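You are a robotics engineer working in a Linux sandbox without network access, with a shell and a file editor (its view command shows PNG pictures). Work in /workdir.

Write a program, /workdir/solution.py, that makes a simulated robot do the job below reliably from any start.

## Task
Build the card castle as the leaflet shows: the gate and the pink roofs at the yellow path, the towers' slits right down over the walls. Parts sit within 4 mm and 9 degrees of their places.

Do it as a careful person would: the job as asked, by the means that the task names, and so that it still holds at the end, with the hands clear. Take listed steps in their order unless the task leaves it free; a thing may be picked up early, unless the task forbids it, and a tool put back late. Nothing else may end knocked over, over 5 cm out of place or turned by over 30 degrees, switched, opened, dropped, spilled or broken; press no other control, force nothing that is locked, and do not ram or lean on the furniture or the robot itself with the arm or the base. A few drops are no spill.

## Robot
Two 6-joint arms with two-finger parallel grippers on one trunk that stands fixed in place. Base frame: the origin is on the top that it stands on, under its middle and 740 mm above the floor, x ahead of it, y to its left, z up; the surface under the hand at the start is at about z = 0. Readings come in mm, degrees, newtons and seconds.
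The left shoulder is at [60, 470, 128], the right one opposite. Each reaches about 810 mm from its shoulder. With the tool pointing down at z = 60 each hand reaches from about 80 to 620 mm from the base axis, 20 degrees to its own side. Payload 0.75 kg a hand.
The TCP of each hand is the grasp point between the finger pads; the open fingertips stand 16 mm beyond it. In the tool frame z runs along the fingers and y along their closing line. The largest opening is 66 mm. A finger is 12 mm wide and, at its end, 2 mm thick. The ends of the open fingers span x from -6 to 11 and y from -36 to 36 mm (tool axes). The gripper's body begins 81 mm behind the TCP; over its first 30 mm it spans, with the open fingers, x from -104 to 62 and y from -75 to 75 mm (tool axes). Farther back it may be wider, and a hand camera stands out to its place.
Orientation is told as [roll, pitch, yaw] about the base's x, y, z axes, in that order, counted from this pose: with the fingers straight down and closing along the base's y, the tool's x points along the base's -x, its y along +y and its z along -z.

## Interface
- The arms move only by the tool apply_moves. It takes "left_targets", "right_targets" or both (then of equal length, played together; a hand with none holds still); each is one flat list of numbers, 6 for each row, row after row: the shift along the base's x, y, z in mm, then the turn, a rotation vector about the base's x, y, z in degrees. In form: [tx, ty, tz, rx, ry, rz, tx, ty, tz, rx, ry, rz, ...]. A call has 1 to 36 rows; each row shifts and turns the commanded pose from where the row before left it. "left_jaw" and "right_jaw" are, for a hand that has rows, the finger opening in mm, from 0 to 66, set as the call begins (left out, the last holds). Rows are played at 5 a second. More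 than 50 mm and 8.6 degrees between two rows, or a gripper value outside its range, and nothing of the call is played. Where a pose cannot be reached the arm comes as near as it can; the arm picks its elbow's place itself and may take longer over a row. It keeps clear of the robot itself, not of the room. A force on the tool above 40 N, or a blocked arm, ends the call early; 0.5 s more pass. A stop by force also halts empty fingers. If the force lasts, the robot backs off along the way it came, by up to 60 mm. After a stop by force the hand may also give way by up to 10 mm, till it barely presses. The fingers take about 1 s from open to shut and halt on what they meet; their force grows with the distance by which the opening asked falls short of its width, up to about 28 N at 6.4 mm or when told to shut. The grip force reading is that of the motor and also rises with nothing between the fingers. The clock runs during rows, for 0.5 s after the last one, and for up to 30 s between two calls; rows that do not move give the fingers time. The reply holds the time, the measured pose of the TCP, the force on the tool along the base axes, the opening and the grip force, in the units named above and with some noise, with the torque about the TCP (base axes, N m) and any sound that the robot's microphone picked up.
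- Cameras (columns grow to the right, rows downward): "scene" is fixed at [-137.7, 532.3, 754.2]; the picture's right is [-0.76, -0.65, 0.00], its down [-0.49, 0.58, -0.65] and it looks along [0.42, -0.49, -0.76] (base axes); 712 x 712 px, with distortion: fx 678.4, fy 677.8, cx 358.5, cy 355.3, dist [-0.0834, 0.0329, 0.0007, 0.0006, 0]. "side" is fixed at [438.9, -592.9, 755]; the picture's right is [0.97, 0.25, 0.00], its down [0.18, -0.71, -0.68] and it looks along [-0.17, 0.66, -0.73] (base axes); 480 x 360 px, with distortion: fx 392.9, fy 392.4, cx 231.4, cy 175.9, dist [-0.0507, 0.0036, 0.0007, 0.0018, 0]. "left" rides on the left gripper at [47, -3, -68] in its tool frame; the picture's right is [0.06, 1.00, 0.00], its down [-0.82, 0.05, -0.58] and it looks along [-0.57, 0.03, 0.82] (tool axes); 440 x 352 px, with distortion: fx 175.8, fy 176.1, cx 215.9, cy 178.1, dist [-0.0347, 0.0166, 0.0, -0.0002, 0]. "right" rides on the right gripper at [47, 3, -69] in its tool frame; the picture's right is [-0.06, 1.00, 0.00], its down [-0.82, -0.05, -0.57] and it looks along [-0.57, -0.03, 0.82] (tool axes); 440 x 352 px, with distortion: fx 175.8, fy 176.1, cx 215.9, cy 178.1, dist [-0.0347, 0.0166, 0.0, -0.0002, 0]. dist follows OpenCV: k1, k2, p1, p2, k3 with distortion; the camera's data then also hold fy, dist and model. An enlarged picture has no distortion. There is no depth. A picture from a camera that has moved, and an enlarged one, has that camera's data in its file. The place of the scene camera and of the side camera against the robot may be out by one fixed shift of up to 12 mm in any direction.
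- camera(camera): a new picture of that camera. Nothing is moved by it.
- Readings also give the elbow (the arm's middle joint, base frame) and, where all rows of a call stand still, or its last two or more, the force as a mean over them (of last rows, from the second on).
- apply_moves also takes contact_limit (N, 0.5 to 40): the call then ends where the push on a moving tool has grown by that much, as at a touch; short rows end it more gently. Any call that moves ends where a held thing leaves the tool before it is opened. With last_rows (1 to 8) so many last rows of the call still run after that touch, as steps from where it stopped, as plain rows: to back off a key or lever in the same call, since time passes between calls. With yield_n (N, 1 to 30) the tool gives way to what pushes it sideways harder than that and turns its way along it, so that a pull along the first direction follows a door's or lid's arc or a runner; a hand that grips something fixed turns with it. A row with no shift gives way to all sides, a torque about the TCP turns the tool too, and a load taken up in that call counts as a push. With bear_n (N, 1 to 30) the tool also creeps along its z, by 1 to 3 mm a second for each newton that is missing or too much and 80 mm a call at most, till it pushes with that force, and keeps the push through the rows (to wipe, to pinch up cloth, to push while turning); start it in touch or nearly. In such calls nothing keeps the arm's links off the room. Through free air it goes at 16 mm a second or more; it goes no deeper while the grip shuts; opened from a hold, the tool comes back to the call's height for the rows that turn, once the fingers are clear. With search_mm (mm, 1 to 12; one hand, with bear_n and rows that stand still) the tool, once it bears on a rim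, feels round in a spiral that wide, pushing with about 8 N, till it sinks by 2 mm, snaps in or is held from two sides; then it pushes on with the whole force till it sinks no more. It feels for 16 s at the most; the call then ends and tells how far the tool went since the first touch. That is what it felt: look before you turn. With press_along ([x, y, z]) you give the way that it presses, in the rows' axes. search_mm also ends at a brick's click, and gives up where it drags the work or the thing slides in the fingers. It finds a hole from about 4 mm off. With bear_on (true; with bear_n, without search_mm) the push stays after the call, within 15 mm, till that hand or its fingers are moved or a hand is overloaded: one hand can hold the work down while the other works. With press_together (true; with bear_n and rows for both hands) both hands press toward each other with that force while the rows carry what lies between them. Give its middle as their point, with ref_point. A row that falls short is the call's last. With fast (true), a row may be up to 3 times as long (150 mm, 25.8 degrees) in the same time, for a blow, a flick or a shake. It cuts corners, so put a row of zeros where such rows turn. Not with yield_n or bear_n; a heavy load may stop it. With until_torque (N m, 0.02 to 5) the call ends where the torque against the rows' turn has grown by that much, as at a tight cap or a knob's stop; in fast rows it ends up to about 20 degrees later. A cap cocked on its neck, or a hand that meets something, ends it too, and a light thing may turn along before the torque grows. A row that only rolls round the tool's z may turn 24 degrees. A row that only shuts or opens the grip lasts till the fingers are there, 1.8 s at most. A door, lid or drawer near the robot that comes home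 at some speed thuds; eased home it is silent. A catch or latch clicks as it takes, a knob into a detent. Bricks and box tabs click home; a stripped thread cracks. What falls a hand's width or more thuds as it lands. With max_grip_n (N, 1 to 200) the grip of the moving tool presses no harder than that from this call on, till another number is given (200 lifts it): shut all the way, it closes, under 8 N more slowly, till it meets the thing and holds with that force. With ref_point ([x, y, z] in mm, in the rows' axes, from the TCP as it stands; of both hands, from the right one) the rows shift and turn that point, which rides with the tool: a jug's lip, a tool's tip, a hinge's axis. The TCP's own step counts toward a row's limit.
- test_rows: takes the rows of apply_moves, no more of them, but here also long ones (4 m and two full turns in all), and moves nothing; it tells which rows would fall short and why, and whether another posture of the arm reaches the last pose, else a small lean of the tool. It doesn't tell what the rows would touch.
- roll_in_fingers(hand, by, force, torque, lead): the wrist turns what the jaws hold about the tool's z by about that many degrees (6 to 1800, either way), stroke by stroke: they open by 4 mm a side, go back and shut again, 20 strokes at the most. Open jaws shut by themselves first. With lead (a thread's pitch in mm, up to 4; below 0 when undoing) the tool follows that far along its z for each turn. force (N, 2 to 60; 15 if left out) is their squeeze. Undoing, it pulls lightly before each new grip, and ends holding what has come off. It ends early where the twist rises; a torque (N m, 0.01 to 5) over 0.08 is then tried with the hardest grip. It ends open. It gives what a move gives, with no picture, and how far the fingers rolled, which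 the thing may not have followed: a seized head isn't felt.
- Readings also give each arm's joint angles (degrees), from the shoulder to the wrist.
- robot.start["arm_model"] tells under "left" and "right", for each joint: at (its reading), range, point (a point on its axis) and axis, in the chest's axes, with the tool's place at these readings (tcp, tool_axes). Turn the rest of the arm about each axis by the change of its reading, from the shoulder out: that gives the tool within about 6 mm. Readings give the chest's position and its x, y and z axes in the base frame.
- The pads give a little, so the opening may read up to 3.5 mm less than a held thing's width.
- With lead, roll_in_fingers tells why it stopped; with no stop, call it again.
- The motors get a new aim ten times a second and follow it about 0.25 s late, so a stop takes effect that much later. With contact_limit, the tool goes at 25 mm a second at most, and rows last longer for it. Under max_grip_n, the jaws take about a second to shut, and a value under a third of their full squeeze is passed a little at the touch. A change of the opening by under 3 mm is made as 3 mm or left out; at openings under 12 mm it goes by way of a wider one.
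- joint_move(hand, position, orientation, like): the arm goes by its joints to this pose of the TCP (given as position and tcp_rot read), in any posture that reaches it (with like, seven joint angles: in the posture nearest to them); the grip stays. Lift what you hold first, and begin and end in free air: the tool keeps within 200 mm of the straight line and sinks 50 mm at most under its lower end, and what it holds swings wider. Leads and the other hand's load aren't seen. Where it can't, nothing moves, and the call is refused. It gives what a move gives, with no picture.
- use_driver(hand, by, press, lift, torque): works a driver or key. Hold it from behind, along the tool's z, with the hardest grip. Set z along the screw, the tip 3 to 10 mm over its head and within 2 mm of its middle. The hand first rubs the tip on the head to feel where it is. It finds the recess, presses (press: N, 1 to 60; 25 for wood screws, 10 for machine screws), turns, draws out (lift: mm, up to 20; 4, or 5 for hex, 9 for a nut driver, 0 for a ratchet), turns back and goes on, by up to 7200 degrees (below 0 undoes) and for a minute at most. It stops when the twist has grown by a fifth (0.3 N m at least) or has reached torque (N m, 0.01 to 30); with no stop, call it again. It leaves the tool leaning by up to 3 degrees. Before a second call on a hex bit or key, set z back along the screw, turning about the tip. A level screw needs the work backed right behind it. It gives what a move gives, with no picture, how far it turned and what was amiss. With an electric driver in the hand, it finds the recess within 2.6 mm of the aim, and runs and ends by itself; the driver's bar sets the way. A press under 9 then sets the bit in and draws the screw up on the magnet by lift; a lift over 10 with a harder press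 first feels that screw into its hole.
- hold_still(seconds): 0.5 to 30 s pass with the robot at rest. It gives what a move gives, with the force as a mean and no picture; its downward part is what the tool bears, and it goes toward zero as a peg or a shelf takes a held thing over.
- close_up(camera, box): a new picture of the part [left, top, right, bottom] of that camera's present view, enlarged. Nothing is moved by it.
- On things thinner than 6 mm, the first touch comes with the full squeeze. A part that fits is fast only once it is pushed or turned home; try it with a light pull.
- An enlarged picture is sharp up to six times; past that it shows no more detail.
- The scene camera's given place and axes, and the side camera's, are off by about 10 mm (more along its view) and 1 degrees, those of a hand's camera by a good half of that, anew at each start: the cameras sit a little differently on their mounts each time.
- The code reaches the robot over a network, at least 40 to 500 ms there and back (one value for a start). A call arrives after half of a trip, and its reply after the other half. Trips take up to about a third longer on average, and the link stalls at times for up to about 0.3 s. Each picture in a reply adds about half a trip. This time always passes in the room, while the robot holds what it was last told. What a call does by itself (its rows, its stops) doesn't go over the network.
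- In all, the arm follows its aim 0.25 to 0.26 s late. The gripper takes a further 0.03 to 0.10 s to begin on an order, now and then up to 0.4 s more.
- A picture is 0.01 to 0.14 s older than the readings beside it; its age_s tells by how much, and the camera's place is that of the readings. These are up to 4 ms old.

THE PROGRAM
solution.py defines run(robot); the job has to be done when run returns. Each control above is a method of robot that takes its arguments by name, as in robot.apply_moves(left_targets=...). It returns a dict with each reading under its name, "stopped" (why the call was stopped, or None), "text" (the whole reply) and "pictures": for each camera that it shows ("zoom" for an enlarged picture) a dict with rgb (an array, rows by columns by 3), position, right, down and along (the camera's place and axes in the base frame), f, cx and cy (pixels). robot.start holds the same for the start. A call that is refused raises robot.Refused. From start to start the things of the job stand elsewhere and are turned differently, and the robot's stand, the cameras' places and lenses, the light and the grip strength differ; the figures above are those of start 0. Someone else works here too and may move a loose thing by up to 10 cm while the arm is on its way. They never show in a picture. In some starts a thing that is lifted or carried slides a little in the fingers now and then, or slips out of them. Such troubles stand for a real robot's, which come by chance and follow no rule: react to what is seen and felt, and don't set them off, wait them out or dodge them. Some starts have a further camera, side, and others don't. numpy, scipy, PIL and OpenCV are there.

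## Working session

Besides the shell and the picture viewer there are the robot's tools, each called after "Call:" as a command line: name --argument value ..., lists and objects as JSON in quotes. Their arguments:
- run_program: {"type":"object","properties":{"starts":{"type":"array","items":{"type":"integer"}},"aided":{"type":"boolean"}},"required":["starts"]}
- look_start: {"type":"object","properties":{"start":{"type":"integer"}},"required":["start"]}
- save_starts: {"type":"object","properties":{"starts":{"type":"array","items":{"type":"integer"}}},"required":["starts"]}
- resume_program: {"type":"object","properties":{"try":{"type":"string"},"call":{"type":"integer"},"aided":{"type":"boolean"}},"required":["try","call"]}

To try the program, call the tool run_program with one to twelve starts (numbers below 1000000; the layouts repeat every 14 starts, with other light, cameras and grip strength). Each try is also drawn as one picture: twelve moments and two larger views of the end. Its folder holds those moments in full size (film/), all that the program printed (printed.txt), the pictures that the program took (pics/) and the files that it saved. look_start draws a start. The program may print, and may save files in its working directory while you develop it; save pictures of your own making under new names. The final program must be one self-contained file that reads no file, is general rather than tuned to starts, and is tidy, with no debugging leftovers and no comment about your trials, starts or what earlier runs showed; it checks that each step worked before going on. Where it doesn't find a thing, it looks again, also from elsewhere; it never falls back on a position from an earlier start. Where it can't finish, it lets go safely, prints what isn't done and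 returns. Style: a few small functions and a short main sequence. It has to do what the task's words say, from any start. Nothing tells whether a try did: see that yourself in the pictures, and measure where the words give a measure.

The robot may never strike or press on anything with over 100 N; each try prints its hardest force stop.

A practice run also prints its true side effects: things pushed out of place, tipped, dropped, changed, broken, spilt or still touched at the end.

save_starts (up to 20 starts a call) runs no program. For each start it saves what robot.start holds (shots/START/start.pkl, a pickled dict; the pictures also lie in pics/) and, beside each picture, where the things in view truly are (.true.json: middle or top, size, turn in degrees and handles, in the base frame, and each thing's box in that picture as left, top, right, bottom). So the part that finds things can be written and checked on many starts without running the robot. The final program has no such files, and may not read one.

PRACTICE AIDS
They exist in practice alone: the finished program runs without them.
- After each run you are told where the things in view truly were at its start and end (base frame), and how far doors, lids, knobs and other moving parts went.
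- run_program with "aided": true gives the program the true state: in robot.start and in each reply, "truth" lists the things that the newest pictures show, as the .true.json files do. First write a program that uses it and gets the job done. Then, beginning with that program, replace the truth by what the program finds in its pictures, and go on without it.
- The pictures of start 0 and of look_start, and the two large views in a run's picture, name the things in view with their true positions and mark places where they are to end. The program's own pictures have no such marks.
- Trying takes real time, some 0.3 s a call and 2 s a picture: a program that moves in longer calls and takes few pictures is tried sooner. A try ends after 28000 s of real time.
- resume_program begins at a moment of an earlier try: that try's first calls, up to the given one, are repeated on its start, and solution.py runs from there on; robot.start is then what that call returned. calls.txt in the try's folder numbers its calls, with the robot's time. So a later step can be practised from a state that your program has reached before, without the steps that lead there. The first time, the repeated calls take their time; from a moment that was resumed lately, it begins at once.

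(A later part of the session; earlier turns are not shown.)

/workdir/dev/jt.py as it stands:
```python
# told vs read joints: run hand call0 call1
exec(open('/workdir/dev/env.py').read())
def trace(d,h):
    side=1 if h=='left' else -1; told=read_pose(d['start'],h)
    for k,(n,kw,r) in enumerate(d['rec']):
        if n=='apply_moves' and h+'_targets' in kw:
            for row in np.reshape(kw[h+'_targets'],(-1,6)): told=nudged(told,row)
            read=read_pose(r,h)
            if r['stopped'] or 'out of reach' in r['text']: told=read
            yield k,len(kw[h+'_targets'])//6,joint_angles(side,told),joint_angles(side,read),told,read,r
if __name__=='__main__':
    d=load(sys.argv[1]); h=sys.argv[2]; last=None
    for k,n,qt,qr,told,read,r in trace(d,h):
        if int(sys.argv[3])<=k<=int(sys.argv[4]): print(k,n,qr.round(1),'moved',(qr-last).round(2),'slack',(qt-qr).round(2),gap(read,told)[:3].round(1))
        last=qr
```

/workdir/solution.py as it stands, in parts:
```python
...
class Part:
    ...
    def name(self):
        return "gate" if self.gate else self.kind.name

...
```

```bash
cd /workdir; cat src/g_act.py; cat dev/hdr.py dev/x6.py dev/x8.py
```

```text
# ---------------------------------------------------------------- moving about and looking closely

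PARKED = 325, 280, 280, -122, -27  # a stance: x, y, z, turn and lean


def bulk(arm):
    """Balls that cover the hand and what it holds."""
    held = [np.insert(apply(arm.held, arm.part.kind.coarse), 3, 3.0, axis=1)] if arm.part else []
    return np.concatenate([hand_balls(arm.opening), *held])


def travel(table, arm, goal, **options):
    """Move the hand, with the part that it holds, to the goal by a free way."""
    route = plan_route(arm, goal, table.obstacles(arm.part), bulk(arm))
    if route is None:
        raise Trouble("there is no free way")
    arm.follow(route, **options)


def park(table, arms, but=None):
    """Take the open hands out of the way, to where their cameras see the castle from two corners."""
    for arm in sorted(arms, key=lambda arm: arm.pose[1, 3] * arm.side):
        goal = arm.stance(*PARKED)
        if arm is not but and np.linalg.norm(gap(arm.pose, goal)[:3]) > 30:
            travel(table, arm, goal, jaw=66)


def refit(table, views, part, doubt, guesses=None, reaches=(14, 8, 4, 3), enough=0.5):
    """Correct a part's pose from pictures, trying guesses till a fit is convincing; whether it was seen."""
    scenery, fit = table.scenery(but=part), Fit(part.pose)
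    for guess in [part.pose] if guesses is None else guesses:
        fit = max(fit, fit_model(views, part.kind.solids, guess, doubt, scenery, reaches), key=Fit.merit)
        if fit.share > 0.82:
            break
    log("refit", part.name, gap(part.pose, fit.pose), fit.share, [int(fit.count)], *[shot(view, part.kind.solids, fit.pose, scenery) for view in views])
    seen = fit.share > enough and fit.count > 30
    if seen:
        part.pose = fit.pose
    return seen


def refit_built(table, views, part):
    """Correct the pose of a part in the castle, where a wall may lean either way; whether it was seen."""
    guesses = table.base @ PLACES[part.place] @ part.kind.leans[:1 if table.is_covered(part) else None]
    return refit(table, views, part, [1, 1, 1, 1.5, 1.5, 1.5], guesses, (5, 3), enough=0.35)


def refit_base(table, view, doubt=(3, 3, 1.5, 0.3, 0.3, 1)):
    """Correct the poses of the base and of all that is built on it; whether it was seen."""
    fit = fit_model([view], BASE, table.base, doubt, table.scenery(base=False), (10, 5, 3))
    log("base", gap(table.base, fit.pose), fit.share, fit.count, shot(view, BASE, fit.pose, table.scenery(base=False)))
    seen = fit.share > 0.5 and fit.count > 40
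    if seen:
        table.move_base(fit.pose)
    return seen


def refit_castle(table, view, place):
    """Correct the castle's pose by the base or, at a roof's place, by the tower under it; whether that was seen."""
    if place < 8:
        return refit_base(table, view)
    tower, = table.supports(place)
    known = tower.pose
    seen = refit(table, [view], tower, [3, 3, 2, 0.3, 0.3, 1], reaches=(12, 6, 3))
    change, tower.pose = tower.pose @ inv(known), known
    table.move_base(change @ table.base)
    return seen


def align(table, view):
    """Correct a picture's pose so that it shows the base where that is known to be; whether it shows it."""
    known = table.base
    seen = refit_base(table, view, (6, 6, 4, 1, 1, 1.5))
    view.move(known @ inv(table.base))
    table.move_base(known)
    return seen


def inspect(table, arms):
    """Look at the castle with both parked hands; whether its uppermost parts sit in their places."""
    park(table, arms)
    views = [arm.look(apply(table.base, 60 * Z), 300) for arm in arms]
    if not any(refit_base(table, view, (6, 6, 4, 1, 1, 1.5)) for view in views):
        return False
    views, built = [view for view in views if align(table, view)], table.built()
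    for part in sorted(built, key=lambda part: -part.place):
        seen = refit_built(table, views, part)
        log("   built", part.name, part.place, gap(PLACES[part.place], inv(table.base) @ part.pose), truth_of(part))
        if not table.is_covered(part) and not (seen and table.is_seated(part, part.place)):
            part.place, part.suspect = None, True
    return table.built() == built


def walk_round(table, arms, point, count=3):
    """Enlarged pictures of a point, taken aslant from sides that lie as far apart as can be."""
    obstacles, balls, views, turns = table.obstacles(), hand_balls(66), [], []
    choices = [(arm, turn, pointing(point, turn, -40) @ frame(at=[-15, 0, -150]))
               for arm in arms for turn in range(0, 360, 15)]
    choices = [(arm, turn, pose) for arm, turn, pose in choices
               if arm.leeway(raised(pose, (0, 60))).min() > 3 and clearance(obstacles, pose[None], balls) > 15]
    for _ in range(count if choices else 0):
        arm, turn, pose = max(choices, key=lambda choice: min([120] + [abs(wrap(choice[1] - done)) for done in turns])
                              + point[1] * choice[0].side / 10)
        park(table, arms, but=arm)
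        travel(table, arm, pose)
        views.append(arm.look(point, 170))
        turns.append(turn)
    return views


def study(table, arms, views, part):
    """Look closely at a part that the pictures leave in doubt, and forget it if it isn't there; whether it is."""
    close = walk_round(table, arms, part.middle)
    for view in close if table.is_on_base(part) else []:
        align(table, view)
    views += close
    part.darkness = part.darkness * (not part.suspect)
    before = part.pose  # dev
    fit = confirm(table, close or views_of(views, part.middle), part, np.array([8, 8, 8, 8, 8, 8]))
    log("study", part.name, part.middle.round(), gap(before, fit.pose), fit.share, *[shot(view, part.kind.solids, fit.pose, table.scenery(but=part)) for view in close])
    part.suspect = False
    if fit.share < 0.45 or overlaps(table, part, but=part):
        table.parts.remove(part)
    return part in table.parts


# ---------------------------------------------------------------- taking a part and putting it down

GRIP = 6  # newtons
JOGS = [(0, 0, 0), (0, 0, 0), (0.9, 0.9, 0), (-0.9, -0.9, 0), (0.9, -0.9, 0), (-0.9, 0.9, 0)]


def settle(arm, held, goal, within):
    """Correct the hand's pose till the point that it carries rests at the goal."""
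    for _ in range(8):
        miss = gap(arm.pose @ held, goal)
        if np.hypot(*miss[:2]) < within and abs(miss[2]) < 2 * within:
            return
        arm.glide(goal @ inv(held), 3)


def lower(arm, start, goal):
    """Lower the hand in short steps till it is there or is held up; how far it then is above the goal."""
    way, lags, sag = gap(start, goal), [0.0], arm.sag
    count = int(-way[2] / 3) + 1
    for share in [*np.arange(1, count + 1) / count, 1, 1]:
        aim = nudged(start, way * share)
        arm.glide(aim, 1.5)
        lags.append(-gap(arm.pose, aim)[2])
        if min(lags[-2:]) > 3.5 or arm.load > 12 or gap(arm.pose, goal)[2] > -0.8:
            break
    arm.sag = sag
    return -gap(arm.pose, goal)[2]


def spot(table, arm, part):
    """Correct the pose of a part that lies under the hand."""
    doubt = np.array([5, 5, 4, 3, 3, 4])
    guesses = [nudged(part.pose, table.rng.normal(0, doubt * size)) for size in np.linspace(0, 1.6, 30)]
    if not refit(table, [arm.look(part.middle, 140)], part, doubt, guesses):
        raise Trouble(f"a {part.name} isn't where it was")


def grip(table, move):
    """Come down over the part and shut the fingers on it."""
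    arm, part, grasp, grazing = move.arm, move.part, move.grasp, move.manner == "grazing"
    travel(table, arm, shifted(part.pose @ grasp, 55 * Z))
    spot(table, arm, part)
    arm.glide(shifted(part.pose @ grasp, 12 * Z), 8)
    settle(arm, inv(grasp), shifted(part.pose, 12 * Z), 1.5)
    spot(table, arm, part)
    settle(arm, inv(grasp), shifted(part.pose, 10 * Z), 1.5)
    if lower(arm, shifted(part.pose @ grasp, 10 * Z), shifted(part.pose @ grasp, -2 * grazing * Z)) > 3 + 3 * grazing:
        raise Trouble("the fingers met something")
    arm.set_jaw(0, rows=8, max_grip_n=GRIP)
    for _ in range(3 * grazing):
        if arm.opening > move.width + 1:  # the fingertips stick to the ground
            arm.glide(shifted(arm.pose, Z), 0.2)
    log("gripped", arm.opening, arm.grip, gap(arm.pose, part.pose @ grasp))
    arm.part, arm.held, arm.width, part.place = part, inv(arm.pose) @ part.pose, move.width, None


def pick(table, move):
    """Take the part and lift it."""
    grip(table, move)
    move.arm.glide(shifted(move.arm.pose, 18 * Z), 3)
    move.arm.glide(shifted(move.arm.pose, 30 * Z), 8)
    check_hold(table, move.arm)


def drag(table, move):
    """Draw the part along without lifting it."""
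    grip(table, move)
    move.arm.part = None  # it stays on the ground, so there is never anything to put down
    move.arm.glide(move.goal @ move.grasp, 2)
    move.part.pose = move.goal
    move.arm.set_jaw(move.width + move.part.kind.spare)
    move.arm.glide(shifted(move.arm.pose, 50 * Z), 5)


def watch(arm):
    """An enlarged picture of the held part's lower end and what is round it."""
    view = arm.look(apply(arm.pose @ arm.held, 0.3 * arm.part.kind.top * Z), 150)
    arm.part.pose = arm.pose @ arm.held
    return view


def is_holding(arm):
    return arm.part is not None and abs(arm.opening - arm.width + 1) < 5


def check_hold(table, arm):
    """See how the part sits in the fingers, where it may have swung or slid."""
    if not is_holding(arm):
        raise Trouble(f"the {arm.part.name} isn't in the fingers")
    view, pivot = watch(arm), frame(at=[3.5, 0, 13])
    guesses = [shifted(arm.pose @ pivot @ frame(swing * Y) @ inv(pivot) @ arm.held, slide * Z)
               for swing in sorted(range(-60, 61, 6), key=abs) for slide in (0, 6, -6, 12, -12)]
    if not refit(table, [view], arm.part, [3, 3, 3, 4, 4, 4], guesses):
        raise Trouble(f"the {arm.part.name} has slipped")
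    if arm.part.kind is TOWER:
        find_slits(table, [view], arm.part)
        refit(table, [view], arm.part, [3, 3, 3, 4, 4, 4])
    arm.held = inv(arm.pose) @ arm.part.pose


def entry_offset(table, place):
    """The shift and turn (base's axes) that bring a place's part over the tops of the parts that it has to meet."""
    offset = np.zeros(6)
    for part in table.supports(place):
        pose, seat = inv(table.base) @ part.pose, PLACES[part.place]
        if part.kind is WALL:
            top = apply(PLACES[place], WALL_SHOULDER * Z)
            offset[:3] += seat[:3, 1] * ((pose[:3, 3] - top) @ pose[:3, 1]) * np.sign(pose[:3, 1] @ seat[:3, 1])
        else:
            offset[:3] += apply(pose, TOWER_TOP * Z) - apply(seat, TOWER_TOP * Z)
    return offset


def vantage(table, arm, near, points):
    """A free pose, not far from another one, from which the hand camera sees the points past the held part."""
    steps = table.rng.normal([0, 0, 40, 0, 0, 0], [50, 50, 25, 12, 12, 12], (600, 6))
    steps[::3, 3:] *= 2.5
    poses = np.array([nudged(near, step) for step in steps])
    free = (arm.leeway(poses) > 2) & (clearance(table.obstacles(arm.part), poses, bulk(arm)) > 20)

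    def merit(pose):
        lens, hand = arm.sight(pose), [(arm.part.kind.solids, pose @ arm.held), (finger_model(arm.opening), pose)]
        hidden = cast_rays(hand, lens.eye, unit(points - lens.eye))[0] >= 0
        return (lens.holds(lens.project(points), 20) & ~hidden).mean() - np.linalg.norm(gap(near, pose) * [1, 1, 1, 4, 4, 4]) / 500

    return max(poses[free][:200], key=merit, default=near)


def size_up(table, arm, place, hover):
    """From beside a place, correct the poses of the castle and of the parts that the held one has to meet."""
    spot = table.base @ PLACES[place]
    travel(table, arm, vantage(table, arm, hover, apply(spot, grid([-20, 10, 40], [-20, 10, 40], [0, arm.part.kind.entry]))))
    arm.part.pose = arm.pose @ arm.held
    if not refit_castle(table, arm.look(), place):
        raise Trouble("the castle isn't where it was")
    view = arm.look(apply(spot, [15, 15, 0.6 * arm.part.kind.entry]), 170)
    refit_castle(table, view, place)
    for part in table.supports(place):
        refit_built(table, [view], part)


def sink_to(table, arm, place, aim, height):
    """Bring the held part down to a pose on the base, jogging it where it catches; whether it got there."""
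    part, sag, free = arm.part, arm.sag, height > arm.part.kind.entry
    for attempt, jog in enumerate(JOGS):
        goal = table.base @ shifted(aim, jog) @ inv(arm.held)
        if any(jog) and not free:
            arm.sag = sag
            arm.glide(shifted(goal, (arm.pose[2, 3] - goal[2, 3] + 3) * Z), 1.5)
        arm.glide(goal, 1.5 if gap(arm.pose, goal)[2] > -10 else 3)
        view = watch(arm)
        refit_castle(table, view, place)
        seen = refit(table, [view], part, [2, 2, 2, 3, 3, 3], raised(part.pose, (0, 4, 8, -4, 12)))
        miss, slide = gap(part.pose, table.base @ aim), gap(arm.pose @ arm.held, part.pose)
        log("  insert", height, miss, round(arm.load))
        if not seen or np.hypot(*slide[3:5]) > 7:
            return False
        free = height - max(miss[2], 0) > part.kind.entry
        if free or np.abs(slide).max() > 2:
            arm.held = inv(arm.pose) @ part.pose
        astray = free and height < part.kind.entry + 5 and np.hypot(*miss[:2]) > 1.5
        if (miss[2] > (-2 if height else -1.2) and not astray) or (attempt and miss[2] > -2.5):
            return True
    return False


def insert(table, arm, place, seat):
    """Lower the held part into its seat, looking after each step; whether it went in."""
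    offset = entry_offset(table, place)
    log("offset", offset[:3] @ seat[:3, :3])
    return all(sink_to(table, arm, place, shifted(nudged(seat, share * offset), height * Z), height)
               for height, share in arm.part.kind.way_in)


def let_go(arm):
    arm.glide(shifted(arm.pose, 1.5 * Z), 0.45, jaw=arm.width + arm.part.kind.spare)
    arm.part = None
    arm.glide(shifted(arm.pose, 15 * Z), 3)
    arm.glide(shifted(arm.pose, 35 * Z), 10)


def build_in(table, arm, place):
    """Carry the held part to its place in the castle and put it in."""
    part, kind, unseen = arm.part, arm.part.kind, False
    for _ in range(6):
        place, seat = easiest_seat(table, arm, place)
        if kind is TOWER or unseen:
            size_up(table, arm, place, shifted(table.base @ seat, (kind.entry + 20) * Z) @ inv(arm.held))
        over = shifted(nudged(seat, entry_offset(table, place)), (kind.entry + 20) * Z)
        travel(table, arm, table.base @ over @ inv(arm.held))
        check_hold(table, arm)
        if np.abs(gap(part.pose, table.base @ over)[3:]).max() > 5:
            continue
        if not (refit_castle(table, arm.look(), place) or kind is TOWER or unseen):
            unseen = True
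        elif insert(table, arm, place, seat):
            part.place = place
            return let_go(arm)
        else:
            arm.glide(shifted(arm.pose, (kind.entry + 20 - gap(table.base @ seat, arm.pose @ arm.held)[2]) * Z), 3)
            check_hold(table, arm)
    raise Trouble(f"the {part.name} doesn't go in")


def set_down(table, arms, arm, goal=None):
    """Leave the held part on the table: at the goal, if there is one and the hand can still take it there."""
    for arrived in (False, True, True, True):
        if goal is None or easiest_goal(table, arm, goal[None], 0) is None:
            goals, costs = resting_poses(table, arms, arm.part)
            best = easiest_goal(table, arm, goals, costs)
            if best is None:
                break
            goal = goals[best]
        elif arrived:
            start = shifted(goal, 10 * Z) @ inv(arm.held)
            arm.glide(start, 4)
            lower(arm, start, goal @ inv(arm.held))
            arm.part.pose = goal
            return let_go(arm)
        travel(table, arm, shifted(goal, 35 * Z) @ inv(arm.held))
        with contextlib.suppress(Trouble):
            check_hold(table, arm)
    raise Trouble(f"there is nowhere to put the {arm.part.name}")


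def choose_move(table, arms):
    """The most wanted move that an arm can really make."""
    for _ in range(12):
        move = next(filter(None, possible_moves(table, arms, *table.work_left()[0])), None)
        if move is None:
            break
        park(table, arms, but=move.arm)
        move.arm.set_jaw(move.width + move.part.kind.spare)
        barred = [pose for pose in (move.part.pose @ move.grasp, move.goal @ move.grasp) if not move.arm.reaches(pose)]
        if not barred:
            return move
        log("barred", [pose[:3, 3].round() for pose in barred])
        table.refused += barred
    raise Trouble(f"no {table.work_left()[0][0]} can be taken")


def make_move(table, arms):
    """Build the next part in, or first move one that is in the way or lies badly."""
    move = choose_move(table, arms)
    log("== move", move.part.name, move.part.middle.round(), move.place, move.goal[:3, 3].round(), move.arm.name, move.cost, np.degrees(np.arctan2(move.grasp[2, 0], -move.grasp[2, 2])), len(REC))
    move.part.suspect = True
    if move.place is not None:
        pick(table, move)
        build_in(table, move.arm, move.place)
        if not inspect(table, arms):
            raise Trouble("not all that is built sits in its place")
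        move.part.suspect = False
        return
    if move.manner == "dragging":
        drag(table, move)
    else:
        pick(table, move)
        set_down(table, arms, move.arm, move.goal)
    move.part.suspect, move.part.moves = False, move.part.moves + 1
    if not study(table, arms, [], move.part):
        raise Trouble(f"the {move.part.name} didn't stay where it was put")


def free_hand(table, arms, arm):
    """After trouble, put down what the hand still holds, open it and raise it."""
    if is_holding(arm):
        with contextlib.suppress(Trouble):
            set_down(table, arms, arm)
    if is_holding(arm):
        height = apply(arm.pose @ arm.held, arm.part.kind.cloud)[:, 2].min()
        lower(arm, arm.pose, shifted(arm.pose, -max(height - 3, 1) * Z))
    arm.set_jaw(min(66, arm.opening + 8), rows=3)
    arm.part = None
    arm.glide(shifted(arm.pose, np.clip(200 - arm.pose[2, 3], 0, 80) * Z), 6)


import pickle, time as _time
np.set_printoptions(suppress=True, precision=2, linewidth=200)
_LOG = open("log.txt", "w")
_T0 = _time.time()
REC, START = [], []


def log(*a):
    print("%5.0f" % (_time.time() - _T0), *[str(round(float(x), 2) if isinstance(x, (float, np.floating)) else x).replace("np.float64", "").replace("array", "") for x in a], file=_LOG, flush=True)


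class Spy:
    def __init__(s, robot):
        s.robot, s.start, s.Refused, s.truth = robot, robot.start, robot.Refused, robot.start.get("truth")
        START.append(dict(robot.start)); SPY.append(s)

    def __getattr__(s, name):
        def call(**kw):
            r = getattr(s.robot, name)(**kw)
            s.truth = r.get("truth") or s.truth
            REC.append((name, kw, r))
            return r
        return call


def dump(**kw):
    pickle.dump(dict(rec=REC, start=START[0], **kw), open("log.pkl", "wb"))


SHOTS, SPY = [], []


def shot(view, solids, pose, others=()):
    names = {id(k.solids): n for n, k in dict(WALL=WALL, TOWER=TOWER, BLUE=BLUE, PINK=PINK).items()}
    names[id(BASE)] = "BASE"; names[id(RACK)] = "RACK"
    SHOTS.append(dict(pic=view.picture, pose=view.pose, hand=view.hand[0][1], opening=view.arm.opening, cast=view.arm.cast.copy(), items=[(names[id(solids)], pose)],
                      others=[(names[id(s)], T) for s, T in others if id(s) in names], truth=SPY[0].truth))
    return "#%d" % (len(SHOTS) - 1)


SURVEYS = []


def snapshot(table, views):
    SURVEYS.append(dict(base=table.base, leaflet=table.leaflet, spots=table.spots, call=len(REC), parts=[(p.kind.name, p.pose, p.gate, p.place, p.suspect) for p in table.parts],
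                        clear={v.arm.side: v.arm.clear for v in views}, calib={v.arm.side: (v.arm.offsets, v.arm.mount, v.arm.cast) for v in views},
                        views=[dict(pic=v.picture, pose=v.pose, hand=v.hand[0][1], opening=66, cast=v.arm.cast.copy(), side=v.arm.side) for v in views],
                        truth=[t for _, _, r in REC[-45:] for t in r.get("truth") or []]))
    return len(SURVEYS) - 1


def truth_of(part):
    T = [t for t in SPY[0].truth or [] if part.name.split()[0] in t["name"] and ("roof" in t["name"]) == ("roof" in part.name) and "board" not in t["name"]]
    if T:
        t = min(T, key=lambda t: np.linalg.norm(t["centre"] - part.middle))
        return t["centre"], t["yaw"], t["tilt"]


PATIENCE = 3
_run, TABLES = run, []
_ti = Table.__init__
def _init(s): _ti(s); TABLES.append(s)
Table.__init__ = _init


def run(robot):
    try:
        _run(Spy(robot))
    except BaseException:
        import traceback; log(traceback.format_exc()); print(traceback.format_exc())
    dump(shots=SHOTS, surveys=SURVEYS)


# harness: lets the part go somewhere on its way, then leaves the rest to the program
DROP_KINDS, DROP_MAX, STOP_AT = ("wall",), 3, 4
PATIENCE = 4
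_travel, _make_move, _DROPS, _RNG = travel, make_move, [], []


def travel(table, arm, goal, **options):
    if not _RNG:
        _RNG.append(np.random.default_rng(int(abs(table.base[0, 3]) * 1000)))
    rng, part = _RNG[0], arm.part
    far = np.linalg.norm(gap(arm.pose, goal)[:2]) > 90
    if part is None or not far or part.kind.name.split()[-1] not in DROP_KINDS or len(_DROPS) >= DROP_MAX or any(n == len(table.built()) for n in _DROPS) or rng.random() > 0.7:
        return _travel(table, arm, goal, **options)
    _DROPS.append(len(table.built()))
    route = [arm.joints, *plan_route(arm, goal, table.obstacles(arm.part), bulk(arm))]
    dense = np.concatenate([np.linspace(a, b, int(np.abs(a - b).max() / 4) + 2)[1:] for a, b in zip(route, route[1:])])
    way = np.r_[0, np.cumsum(np.linalg.norm(np.diff(tool_pose(arm.side, dense)[:, :3, 3], axis=0), axis=1))]
    share = rng.uniform(0.05, 0.95)
    k = min(np.searchsorted(way, share * way[-1]), len(dense) - 1)
    arm.follow(dense[:k + 1])
    log("!! DROP", part.name, apply(arm.pose @ arm.held, part.kind.top / 2 * Z), share)
    arm.follow([*dense[k:k + 3], dense[min(k + 2, len(dense) - 1)]], jaw=min(66, arm.opening + 14))
    arm.set_jaw(min(66, arm.opening + 14), rows=2)
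    raise Trouble("dropped")


class _Enough(BaseException):
    pass


def make_move(table, arms):
    if len(table.built()) >= STOP_AT:
        raise _Enough()
    _make_move(table, arms)


def run(robot):
    try:
        _run(Spy(robot))
    except _Enough:
        print("enough built")
    except BaseException:
        import traceback; log(traceback.format_exc()); print(traceback.format_exc())
    dump(shots=SHOTS, surveys=SURVEYS)
```

```bash
cd /workdir; cat > dev/final.py <<'EOF'
import ast, glob, re, sys
src = "".join(open(f).read() for f in sorted(glob.glob("/workdir/src/*.py")))
lines = src.split("\n")
drop = set()
for node in ast.walk(ast.parse(src)):
    if isinstance(node, ast.Expr) and isinstance(node.value, ast.Call) and getattr(node.value.func, "id", "") == "log":
        drop |= set(range(node.lineno - 1, node.end_lineno))
out = "\n".join(l for k, l in enumerate(lines) if k not in drop and not l.rstrip().endswith("# dev"))
open(sys.argv[1] if len(sys.argv) > 1 else "/workdir/solution.py", "w").write(out)
tree = ast.parse(out)
print(len(out.split("\n")), "lines")
for k, l in enumerate(out.split("\n")):
    if len(l) > 120:
        print("long", k + 1, len(l), l.strip()[:70])
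# names that are set but never read
loads = {n.id for n in ast.walk(tree) if isinstance(n, ast.Name) and isinstance(n.ctx, ast.Load)}
attrs = {n.attr for n in ast.walk(tree) if isinstance(n, ast.Attribute) and isinstance(n.ctx, ast.Load)}
for n in ast.walk(tree):
    if isinstance(n, (ast.FunctionDef, ast.ClassDef)) and n.name not in loads | attrs and not n.name.startswith("__") and n.name != "run":
        print("unused def", n.name)
    if isinstance(n, ast.Attribute) and isinstance(n.ctx, ast.Store) and n.attr not in attrs:
        print("unused attr", n.attr)
    if isinstance(n, (ast.Import, ast.ImportFrom)):
        for a in n.names:
            if (a.asname or a.name) not in loads: print("unused import", a.name)
    if isinstance(n, ast.FunctionDef):
        L = {m.id for m in ast.walk(n) if isinstance(m, ast.Name) and isinstance(m.ctx, ast.Load)}
        S = {m.id for m in ast.walk(n) if isinstance(m, ast.Name) and isinstance(m.ctx, ast.Store)} | {a.arg for a in n.args.args}
        for s in S - L - {"_", "self"}: print("unused local", n.name, s)
for n in tree.body:
    if isinstance(n, ast.Assign):
        for m in ast.walk(n):
            if isinstance(m, ast.Name) and isinstance(m.ctx, ast.Store) and m.id not in loads and m.id != "_": print("unused const", m.id)
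EOF
python3 dev/final.py /tmp/final.py; cp -r src /tmp/src_043; cat dev/p3.py; cat dev/env.py; cat dev/lg.sh; ls runs | tail -20
```

```text
1904 lines
long 784 123 [frame(at=by * X) @ flip for flip in (frame(180 * X, WALL_TOP * Z), np
long 788 124 + [pinch for z in (65, 47, 30, 15) for pinch in pinches((0, 0, z), 44,
long 978 121 known[key] = crowding(obstacles, tool, balls, holds.manners[number] ==
long 1173 122 salience *= np.abs(z - 7 - kind.top / 2) < 7 if upright else np.interp
long 1208 122 for some in (points, points[::-1] * [1, kind is not WALL, 1])]) for he
long 1375 122 if kind is TOWER or fit.share < (0.6 if part.racked else 0.7) or part.
long 1637 131 return (lens.holds(lens.project(points), 20) & ~hidden).mean() - np.li
long 1645 125 travel(table, arm, vantage(table, arm, hover, apply(spot, grid([-20, 1
# why a fallen wall can't be taken
exec(open('/workdir/dev/env.py').read())
def mkarms(A):
    arms=[]
    for side in (1,-1):
        a=Arm.__new__(Arm); a.side=side; a.name='left' if side>0 else 'right'; a.offsets=A[side].offsets; a.mirror=np.array([side,1,1,1,1,1]); arms.append(a)
    return arms
if __name__=='__main__':
  for run in sys.argv[1:]:
    d=load(run); tb,views,A,truth=restore(d,-1); arms=mkarms(A)
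    for p in tb.loose():
        if p.kind is WALL and p.tilt>12:
            print(run,p.middle,p.tilt,p.pose[:3,2])
            ob=tb.obstacles(p); H=WALL.holds
            for a in arms:
                c=pick_costs(a,H,p.pose); ok=np.flatnonzero(np.isfinite(c))
                cr=np.array([crowding(ob,p.pose@H.poses[k],hand_balls(39),H.manners[k]=='grazing')[0] for k in ok])
                print(a.name,len(ok),np.isfinite(cr).sum(),[(round(np.degrees(np.arctan2(H.poses[k][2,0],-H.poses[k][2,2]))),H.manners[k][0],round(c[k]+x,1)) for k,x in zip(ok,cr) if np.isfinite(x)][:12])
            t=time.time(); m=plan_aside(tb,arms,p); print('aside',m and (m.cost,m.arm.name,m.width,m.goal[:3,3]),round(time.time()-t,1))
import sys,glob,pickle,time
sys.path.insert(0,'/workdir/dev')
for f in sorted(glob.glob('/workdir/src/*.py')): exec(compile(open(f).read(),f,'exec'))
import plot as PL
np.set_printoptions(suppress=True,precision=2,linewidth=190)
def log(*a): print(*[round(float(x),2) if isinstance(x,(float,np.floating)) else x for x in a])
def note(*a,**k): pass
def load(run): return pickle.load(open((glob.glob(f'/workdir/runs/{run}/log.pkl')+glob.glob(f'/workdir/runs/{run}*/log.pkl'))[0],'rb'))
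class Replay:
    class Refused(Exception): pass
    def __init__(s,d,start): s.rec,s.k,s.start=d['rec'],0,start
    def __getattr__(s,name):
        def call(**kw):
            n,_,r=s.rec[s.k]; s.k+=1; assert n==name,(n,name,s.k); return r
        return call
def draw(view,rgb,items,scale=2,others=(),col=(255,0,0),im=None):
    if im is None: im=cv2.resize(rgb,None,fx=scale,fy=scale,interpolation=cv2.INTER_CUBIC)
    for solids,pose in items:
        P,out,i,o=outline(view,solids,pose,others)
        if len(P):
            for u in (view.project(apply(pose,P))+.5)*scale-.5: cv2.circle(im,(int(round(u[0]*16)),int(round(u[1]*16))),12,col,-1,cv2.LINE_AA,4)
    return im
def sview(s,arm=None):
    v=View(s['pic'],s['pose'],s['cast']); v.hand=[(finger_model(s['opening'],.8),s['hand'])]; v.close=False; v.arm=arm; return v
class FArm: pass
def restore(d,k):
    s=d['surveys'][k]; A={}
    for side,c in s['clear'].items():
        A[side]=FArm(); A[side].clear=c; A[side].side=side; A[side].offsets,A[side].mount,A[side].cast=s['calib'][side]; A[side].opening=66
    tb=Table(); tb.base,tb.leaflet,tb.spots=s['base'],s['leaflet'],s['spots']
    for n,p,g,pl,su in s['parts']:
        q=Part({k.name:k for k in KINDS}[n],p); q.gate,q.place,q.suspect=g,pl,su; tb.parts.append(q)
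    return tb,[sview(v,A[v['side']]) for v in s['views']],A,s['truth']
def read_pose(r,h): return frame(Rotation.from_euler('xyz',r[h+'_tcp_rot'],degrees=True).as_matrix()@TOOL_DOWN,r[h+'_position'])
#!/bin/bash
# short view of a run's log
for r in "$@"; do for d in /workdir/runs/$r*; do echo "### $d"; grep -E "== move|!!|study|doors|Error|File |costs|base again|calibration|fingers|${PAT:-zzzz}" $d/log.txt | cut -c1-${W:-150}; tail -1 $d/log.txt | cut -c1-100; done; done
041_start1
041_start10
041_start11
041_start3
041_start6
041_start7
042_start0
042_start2
042_start3
042_start4
042_start8
042_start9
043_start12
043_start13
043_start18
043_start2
043_start20
043_start22
043_start3
043_start5
```

```bash
cd /workdir; PAT="gripped|barred" W=170 dev/lg.sh 043_start18 043_start20 043_start3 043_start12 | grep -v -E "calibration|fingers (left|right)|costs"
```

```text
### /workdir/runs/043_start18
  191 study tower [ 249. -187.   55.] [ 0.5   0.32  0.8  -0.28 -0.77  2.46] 0.92 #0 #1 #2
  199 study tower [235. 219.  54.] [-0.05 -1.1  -0.33 -1.07 -0.19  0.74] 0.92 #3 #4 #5
  204 study tower [ 189. -255.   54.] [-1.12  0.24  0.53 -0.32 -0.18  0.22] 0.9 #6 #7 #8
  210 study tower [163. 357.  51.] [-0.1  -1.42 -0.36 -0.41 -0.13  0.28] 0.85 #9 #10 #11
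  210 doors [(0.039841651916503906), (0.048932790756225586), (0.736997127532959), (0.04209399223327637)]
  236 == move gate [ 39. 258.  42.] 0 [122.  39.  12.] left 1.02 -35.0 121
  240 gripped 32.5 6.3 [-0.28  0.01  0.25  0.09 -0.31  0.01]
  244 !! DROP gate [123.2   39.99  88.64] 0.91
  245 !! TROUBLE dropped 136
  275 base again [ 1.4   1.57 -0.69  0.14  0.19  0.05] 0.82
  315 study wall [124.  38.  44.] [-1.4  -0.65 -0.52  0.    4.32 -0.63] 0.74 #21 #22 #23
  316 doors [(0.051148056983947754), (0.02426314353942871), (0.05426430702209473), (0.7226645946502686)]
  318 == move wall [128. 252.  39.] 2 [252.  41.  11.] left 0.02 -20.0 199
  324 gripped 32.5 5.6 [-0.22  0.46  0.21  0.13 -0.11  0.02]
  355 == move wall [ 84. 255.  41.] 3 [184. 103.  12.] left 0.49 -30.0 245
  360 gripped 32.5 6.6 [ 0.67  0.12  0.9   0.01 -0.16 -0.07]
  363 !! DROP wall [ 92.81 244.99  84.31] 0.06
  364 !! TROUBLE dropped 261
  398 base again [ 1.04  1.62 -0.8   0.05  0.06  0.15] 0.84
  433 study wall [ 76. 242.  23.] [-0.66 -0.25  0.23 -0.18 -1.07 -0.29] 0.98 #66 #67 #68
  435 == move wall [ -4. 261.  45.] 3 [185. 105.  11.] left 2.01 -35.0 322
  447 gripped 32.5 6.8 [ 0.74  0.1   1.26  0.16 -0.29  0.12]
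  470 == move wall [ 76. 242.  23.] None [323. 492.  -1.] left 34.38 -135.0 361
  474 !! TROUBLE the fingers met something 369
  505 base again [ 0.98  1.94 -0.72 -0.05  0.03  0.11] 0.87
  513 study wall [ 75. 240.  23.] [-1.42 -2.49  0.96  0.21 -0.03  0.44] 0.97 #108 #109 #110
  517 == move wall [ 75. 240.  23.] None [360. 440.  -1.] left 36.67 -135.0 430
  521 !! TROUBLE the fingers met something 437
  553 base again [ 0.59  1.57 -0.63 -0.02 -0.02 -0.05] 0.9
  563 study wall [ 74. 240.  23.] [-0.31 -0.67  0.76  0.15 -0.12  0.02] 0.97 #122 #123 #124
  569 == move wall [ 74. 240.  23.] None [296. 406.  -1.] left 39.45 130.0 498
  573 !! TROUBLE the fingers met something 505
  606 base again [ 0.76  2.08 -0.68  0.01 -0.02  0.04] 0.87
  614 study wall [ 74. 239.  23.] [ 0.64 -1.58 -0.54 -0.82  0.86 -0.63] 0.98 #136 #137 #138
  621 == move wall [ 74. 239.  23.] None [332. 418.  -1.] left 39.84 -135.0 566
  624 !! TROUBLE the fingers met something 572
  624 !! TROUBLE the fingers met something 572
### /workdir/runs/043_start20
  175 study tower [ 254. -144.   55.] [ 0.36  0.98 -0.22  0.46 -0.34 -0.02] 0.94 #0 #1 #2
  186 study tower [202. 192.  55.] [ 0.05 -1.51  0.84 -0.04 -0.28 -0.12] 0.92 #3 #4 #5
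  194 study tower [ 253. -257.   55.] [ 0.56  0.47  0.48  0.04 -0.26 -0.18] 0.98 #6 #7 #8
  202 study tower [209. 312.  55.] [ 0.22 -1.32  1.15 -0.17 -0.01 -3.6 ] 0.96 #9 #10 #11
  203 doors [(0.03713667392730713), (-0.06380867958068848), (0.7029645442962646), (0.05188333988189697)]
  230 == move gate [ 66. 264.  39.] 0 [96. 26. 12.] left 1.74 -40.0 123
  235 gripped 32.3 7.0 [ 1.21 -0.64  0.18  0.13 -0.16  0.1 ]
  269 == move wall [156. 265.  38.] 2 [225.  25.  14.] left 1.52 -5.0 162
  273 gripped 32.7 5.1 [ 0.57 -0.38  1.06 -0.27  0.08  0.2 ]
  278 !! DROP wall [206.01 113.48 155.3 ] 0.61
  279 !! TROUBLE dropped 177
  315 base again [ 0.72  1.73 -1.93  0.01  0.12  0.01] 0.8
  358 study wall [177. 124.  15.] [ 0.25 -0.21 -2.2   1.18  0.41 -0.36] 0.94 #47 #48 #49
  368 == move wall [177. 124.  15.] None [330. 393.  -1.] left 15.15 -10.0 238
  377 gripped 0.0 9.4 [4.23 0.85 1.77 0.08 0.17 0.44]
  378 !! TROUBLE the wall isn't in the fingers 254
  411 base again [ 0.36  1.77 -1.74  0.09  0.21 -0.1 ] 0.82
  467 study wall [203. 121.  16.] [ 0.42 -0.14 -2.12  1.01  0.11 -0.18] 0.97 #60 #61 #62
  477 == move wall [203. 121.  16.] None [281. 413.  -1.] left 14.26 -30.0 317
  484 gripped 48.8 3.7 [ 3.67  2.53 -0.82  0.27 -0.34  1.48]
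  485 !! TROUBLE the wall isn't in the fingers 328
  515 base again [ 0.66  1.63 -2.07 -0.03  0.23 -0.07] 0.88
  524 study wall [198. 125.  14.] [-4.97  7.78 -3.7   0.04  2.32  6.65] 0.99 #73 #74 #75
  531 == move wall [198. 125.  14.] None [383. 442.  -1.] left 14.14 -10.0 391
  537 gripped 0.0 22.0 [ 2.97  1.    2.68  0.17 -0.11  0.4 ]
  539 !! TROUBLE the wall isn't in the fingers 403
  539 !! TROUBLE the wall isn't in the fingers 403
### /workdir/runs/043_start3
  181 study tower [ 256. -194.   54.] [-0.04 -0.26  0.59 -0.12  0.13 -1.07] 0.95 #0 #1 #2
  191 study tower [ 282. -325.   53.] [ 0.64 -0.34  0.72 -0.37 -0.35 -0.22] 0.96 #3 #4 #5
  197 study tower [207. 282.  54.] [-0.62  0.22  0.33  0.08 -0.01 -5.02] 0.98 #6 #7 #8
  209 study tower [217. 145.  55.] [ 0.49  0.34  0.63  0.21 -0.04 -0.2 ] 0.97 #9 #10 #11
  210 doors [(0.04257011413574219), (0.02459096908569336), (0.7081001400947571), (0.06270337104797363)]
  233 == move gate [ 51. 219.  40.] 0 [144. -23.  12.] left 1.47 -40.0 124
  237 gripped 32.4 7.4 [ 0.4   1.26 -0.3   0.17 -0.28 -0.32]
  241 !! DROP gate [ 86.41 130.38 145.13] 0.34
  242 !! TROUBLE dropped 139
  270 base again [ 1.79  2.94  0.87  0.23  0.04 -0.18] 0.88
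  329 study wall [ 52. 137.  11.] [ 61.95  -1.04  -1.95   4.09 175.8   35.77] 0.9 #18 #19 #20
  329 doors [(0.037377357482910156), (0.00789189338684082), (0.0544053316116333), (0.7308909893035889)]
  338 == move gate [ 52. 137.  11.] None [298. 242.   2.] left 36.01 -140.0 200
  350 gripped 32.8 3.4 [ 0.54 -0.01  1.37  0.13 -0.22  0.23]
  364 !! TROUBLE there is nowhere to put the gate 218
  414 base again [ 1.84  2.99  0.46  0.3   0.09 -0.17] 0.87
  457 study wall [ 53. 135.  11.] [ 56.85   1.32  -4.16  -2.99 172.89  34.32] 0.9 #27 #28 #29
  457 doors [(0.05153465270996094), (0.026036977767944336), (0.046753883361816406), (0.7381689548492432)]
  466 == move gate [ 53. 135.  11.] None [317. 388.   2.] left 38.61 -140.0 295
  474 gripped 32.8 4.3 [ 0.21 -0.21  1.27  0.14 -0.01  0.62]
  483 !! TROUBLE there is nowhere to put the gate 313
  523 base again [ 1.77  2.83  0.52  0.28  0.12 -0.22] 0.87
  548 study wall [ 56. 136.  12.] [-0.82  1.25 -0.38 -0.62 -1.33  1.2 ] 0.89 #36 #37 #38
  548 doors [(0.04931807518005371), (0.04715585708618164), (0.03946256637573242), (0.7229890823364258)]
  557 == move gate [ 56. 136.  12.] None [298. 242.  -1.] left 40.27 -130.0 390
  562 gripped 32.4 7.3 [-0.15  0.54  1.79  0.03 -0.21  0.01]
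  580 study gate [301. 208.   6.] [ 0.63 -2.05  7.59  0.34  3.74  0.17] 0.9 #43 #44 #45
  581 == move gate [301. 208.   6.] 0 [144. -23.  12.] right 18.34 40.0 422
  589 gripped 32.4 7.0 [-1.07  0.3   2.81 -0.19  0.04  0.03]
  609 == move wall [ 96. 217.  39.] 3 [209.  37.  11.] left 0.61 -25.0 463
  613 gripped 32.4 7.8 [ 1.27 -0.11  0.11 -0.07 -0.13  0.03]
  616 !! DROP wall [158.5  130.31 129.92] 0.4
  617 !! TROUBLE dropped 479
  644 base again [ 2.01  3.08  0.59  0.35 -0.02 -0.15] 0.88
  683 study wall [138. 116.  11.] [  38.88   47.65   -7.22 -133.18  107.9    -5.9 ] 0.98 #81 #82 #83
  698 == move wall [138. 116.  11.] None [295. 326.   2.] left 26.56 -110.0 540
  703 gripped 32.4 6.6 [-1.1   0.2   2.92  0.29  0.19 -0.08]
  718 study wall [317. 348.   3.] [-0.77 -0.18  1.02  0.    0.   -0.54] 0.93 #88 #89 #90
  720 == move wall [141. 216.  39.] 2 [274. -28.  12.] left 1.66 -10.0 574
  725 gripped 32.4 8.2 [ 0.48  0.26  0.99  0.03 -0.01 -0.25]
  742 == move wall [  6. 221.  41.] 3 [209.  37.  11.] left 5.46 -30.0 615
  750 gripped 32.4 6.8 [-0.68  0.11  2.67 -0.07 -0.39 -0.28]
  754 !! DROP wall [212.01  40.27  89.18] 0.93
  755 !! TROUBLE dropped 646
  782 base again [ 1.83  2.48  0.52  0.27 -0.05 -0.14] 0.77
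  803 study wall [212.  40.  43.] [ 0.41 -0.02 -0.44 -0.54  0.04  0.06] 0.88 #132 #133 #134
  805 == move wall [317. 348.   3.] 1 [207. -90.  12.] left 7.43 -45.0 709
  810 gripped 32.4 7.5 [-0.62 -0.45 -0.79  0.35 -0.26 -0.12]
  827    built gate 0 [-0.12  0.11  0.05  0.1  -0.09  0.1 ] ([136.0, -24.0, 44.0], -92.0, 0)
### /workdir/runs/043_start12
  202 study wall [ 48. 239.  39.] [ 1.67 -0.44 -2.   -0.67 -3.17  0.31] 0.91 #0 #1 #2
  218 study tower [223. 173.  54.] [-0.1   0.61  0.1   0.13 -0.13 -0.48] 0.86 #3 #4 #5
  224 study tower [194. -82.  34.] [ 0.34 -0.31 -0.   -0.85 -0.08  0.5 ] 0.86 #9 #10 #11
  231 study tower [227. 407.  23.] [ 0.19 -0.54 -0.21  0.14  0.51 -0.15] 0.85 #12 #13 #14
  239 study tower [ 246. -370.   23.] [  0.8    0.79   1.14  33.93 -83.01   0.75] 0.88 #15 #16 #17
  239 doors [(0.04642200469970703), (0.6980550289154053), (0.05402064323425293), (0.06217193603515625)]
  303 == move tower [194. -82.  34.] None [348. 438.   0.] left 1.17 -25.0 132
  310 gripped 43.0 7.6 [-1.01 -0.68  2.43 -0.03  0.33 -0.36]
  350 study tower [348. 437.  48.] [-0.28 -0.8   0.82  0.14  0.21 -0.57] 0.88 #24 #25 #26
  352 == move gate [ 48. 239.  39.] 0 [91. 20. 12.] left 1.78 -40.0 166
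  360 gripped 32.5 7.7 [-0.17 -0.2   1.75 -0.2  -0.27  0.04]
  391 == move wall [ 93. 243.  39.] 2 [220.  18.  12.] left 0.08 -25.0 205
  397 gripped 32.5 8.1 [ 1.52 -0.39  0.38  0.03 -0.25  0.43]
  420 == move wall [137. 247.  37.] 3 [155.  83.  12.] left 1.54 -35.0 246
  425 gripped 32.5 6.0 [-0.3  -0.02  0.35  0.29 -0.44 -0.14]
  447 == move wall [  4. 235.  43.] 1 [154. -48.  12.] left 5.39 -40.0 286
  452 gripped 32.5 6.5 [ 0.29  0.45  1.03  0.05 -0.32 -0.07]
  455 !! DROP wall [ 61.53 136.12 115.24] 0.24
  456 !! TROUBLE dropped 302
  489 base again [ 1.53  2.21 -0.37 -0.08  0.01  0.05] 0.84
  511 study wall [ 43. 127.  15.] [-0.93 -1.37 -1.23  1.45  0.54 -1.19] 0.99 #122 #123 #124
  514 == move wall [ 43. 127.  15.] None [294. 265.  -1.] left 38.44 -135.0 363
  519 gripped 32.5 6.6 [ 0.3  -0.29  2.58 -0.28 -0.23 -0.1 ]
  528 !! TROUBLE there is nowhere to put the wall 375
  577 base again [ 1.43  2.05 -1.84 -0.01  0.05 -0.09] 0.85
  611 study wall [ 51. 134.  14.] [-1.03  1.85 -4.05  3.93 -3.59 -3.67] 0.46 #140 #141 #142
  612 == move wall [ 51. 134.  14.] 1 [156. -45.  11.] left 8.04 -45.0 455
  616 !! TROUBLE a wall isn't where it was 457
  647 base again [ 1.35  2.42 -1.42  0.07  0.03 -0.14] 0.89
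  660 study wall [ 45. 128.  15.] [  45.56   32.01    0.14 -104.68  144.84  -19.94] 0.99 #156 #157 #158
  663 == move wall [ 45. 128.  15.] None [303. 248.   2.] left 38.16 -140.0 518
  668 gripped 10.1 10.5 [ 0.71  0.51  3.71  0.14 -0.01  0.2 ]
  670 !! TROUBLE the wall isn't in the fingers 531
  670 !! TROUBLE the wall isn't in the fingers 531
```

```bash
cd /workdir; cat dev/shots.py; cat dev/gz.py; PAT="refit|gripped" W=170 dev/lg.sh 043_start18 | sed -n '/470 == move/,/505 base/p';  PAT="refit|gripped" W=170 dev/lg.sh 043_start20 | sed -n '/368 == move/,/411 base/p'
```

```text
exec(open('/workdir/dev/env.py').read())
def sol(n): return globals()[n] if n in('BASE','RACK') else globals()[n].solids
def shot_view(s):
    v=View(s['pic'],s['pose'],s['cast']); v.hand=[(finger_model(s['opening'],.8),s['hand'])]; return v
if __name__=='__main__' and sys.argv[0].endswith('shots.py'):
    d=load(sys.argv[1]); S=d['shots']
    sel=range(len(S)) if len(sys.argv)<3 else eval(sys.argv[2])
    sc=float(sys.argv[3]) if len(sys.argv)>3 else 1.2
    ims=[]
    for k in sel:
        s=S[k]; v=shot_view(s)
        im=draw(v,s['pic']['rgb'],[(sol(n),T) for n,T in s['items']],sc,[(sol(n),T) for n,T in s['others']]); cv2.putText(im,f"{k}",(5,15),0,.5,(255,255,0),1); ims.append(im)
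    PL.grid(ims,int(sys.argv[4]) if len(sys.argv)>4 else 3,'/tmp/a.png')
# hand height, slack, load and opening by call: run hand call0 call1
exec(open('/workdir/dev/jt.py').read().split("if __name__")[0])
d=load(sys.argv[1]); h=sys.argv[2]
for k,n,qt,qr,told,read,r in trace(d,h):
    if int(sys.argv[3])<=k<=int(sys.argv[4]): print(k,n,read[:3,3].round(1),'slack',gap(read,told)[:3].round(1),'F',r[h+'_force'],'open',r[h+'_gripper_width'],r[h+'_grip_force'])
  470 == move wall [ 76. 242.  23.] None [323. 492.  -1.] left 34.38 -135.0 361
  471 refit wall [-0.03  0.25 -1.11 -0.19  0.12  0.28] 0.99 [136] #97
  472 refit wall [-0.04  0.18  0.2  -0.14  0.04  0.13] 0.95 [183] #98
  474 !! TROUBLE the fingers met something 369
  478 refit wall [-0.03 -0.03 -0.12 -0.09  0.02 -0.04] 0.86 [223] #102 #103
  478 refit wall [-0.01 -0.04  0.02  0.06 -0.01  0.02] 0.9 [181] #104 #105
  478 refit gate [-0.01  0.    0.11 -0.06  0.04 -0.02] 0.74 [136] #106 #107
  505 base again [ 0.98  1.94 -0.72 -0.05  0.03  0.11] 0.87
  368 == move wall [177. 124.  15.] None [330. 393.  -1.] left 15.15 -10.0 238
  372 refit wall [-0.21 -0.28  1.27  0.25 -0.16  0.19] 0.98 [193] #50
  373 refit wall [ 0.41 -0.21  0.09 -0.01 -0.09 -0.01] 0.96 [184] #51
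  377 gripped 0.0 9.4 [4.23 0.85 1.77 0.08 0.17 0.44]
  378 !! TROUBLE the wall isn't in the fingers 254
  384 refit gate [-0.04 -0.06  0.07 -0.06 -0.05 -0.01] 0.69 [148] #55 #56
  411 base again [ 0.36  1.77 -1.74  0.09  0.21 -0.1 ] 0.82
```

```bash
cd /workdir; python3 dev/shots.py 043_start18 "[66,67,68,97,98,108]" 1.2; cp /tmp/a.png /tmp/b.png; python3 dev/shots.py 043_start20 "[47,48,49,50,51,60]" 1.2
```

```text
(no output)
```

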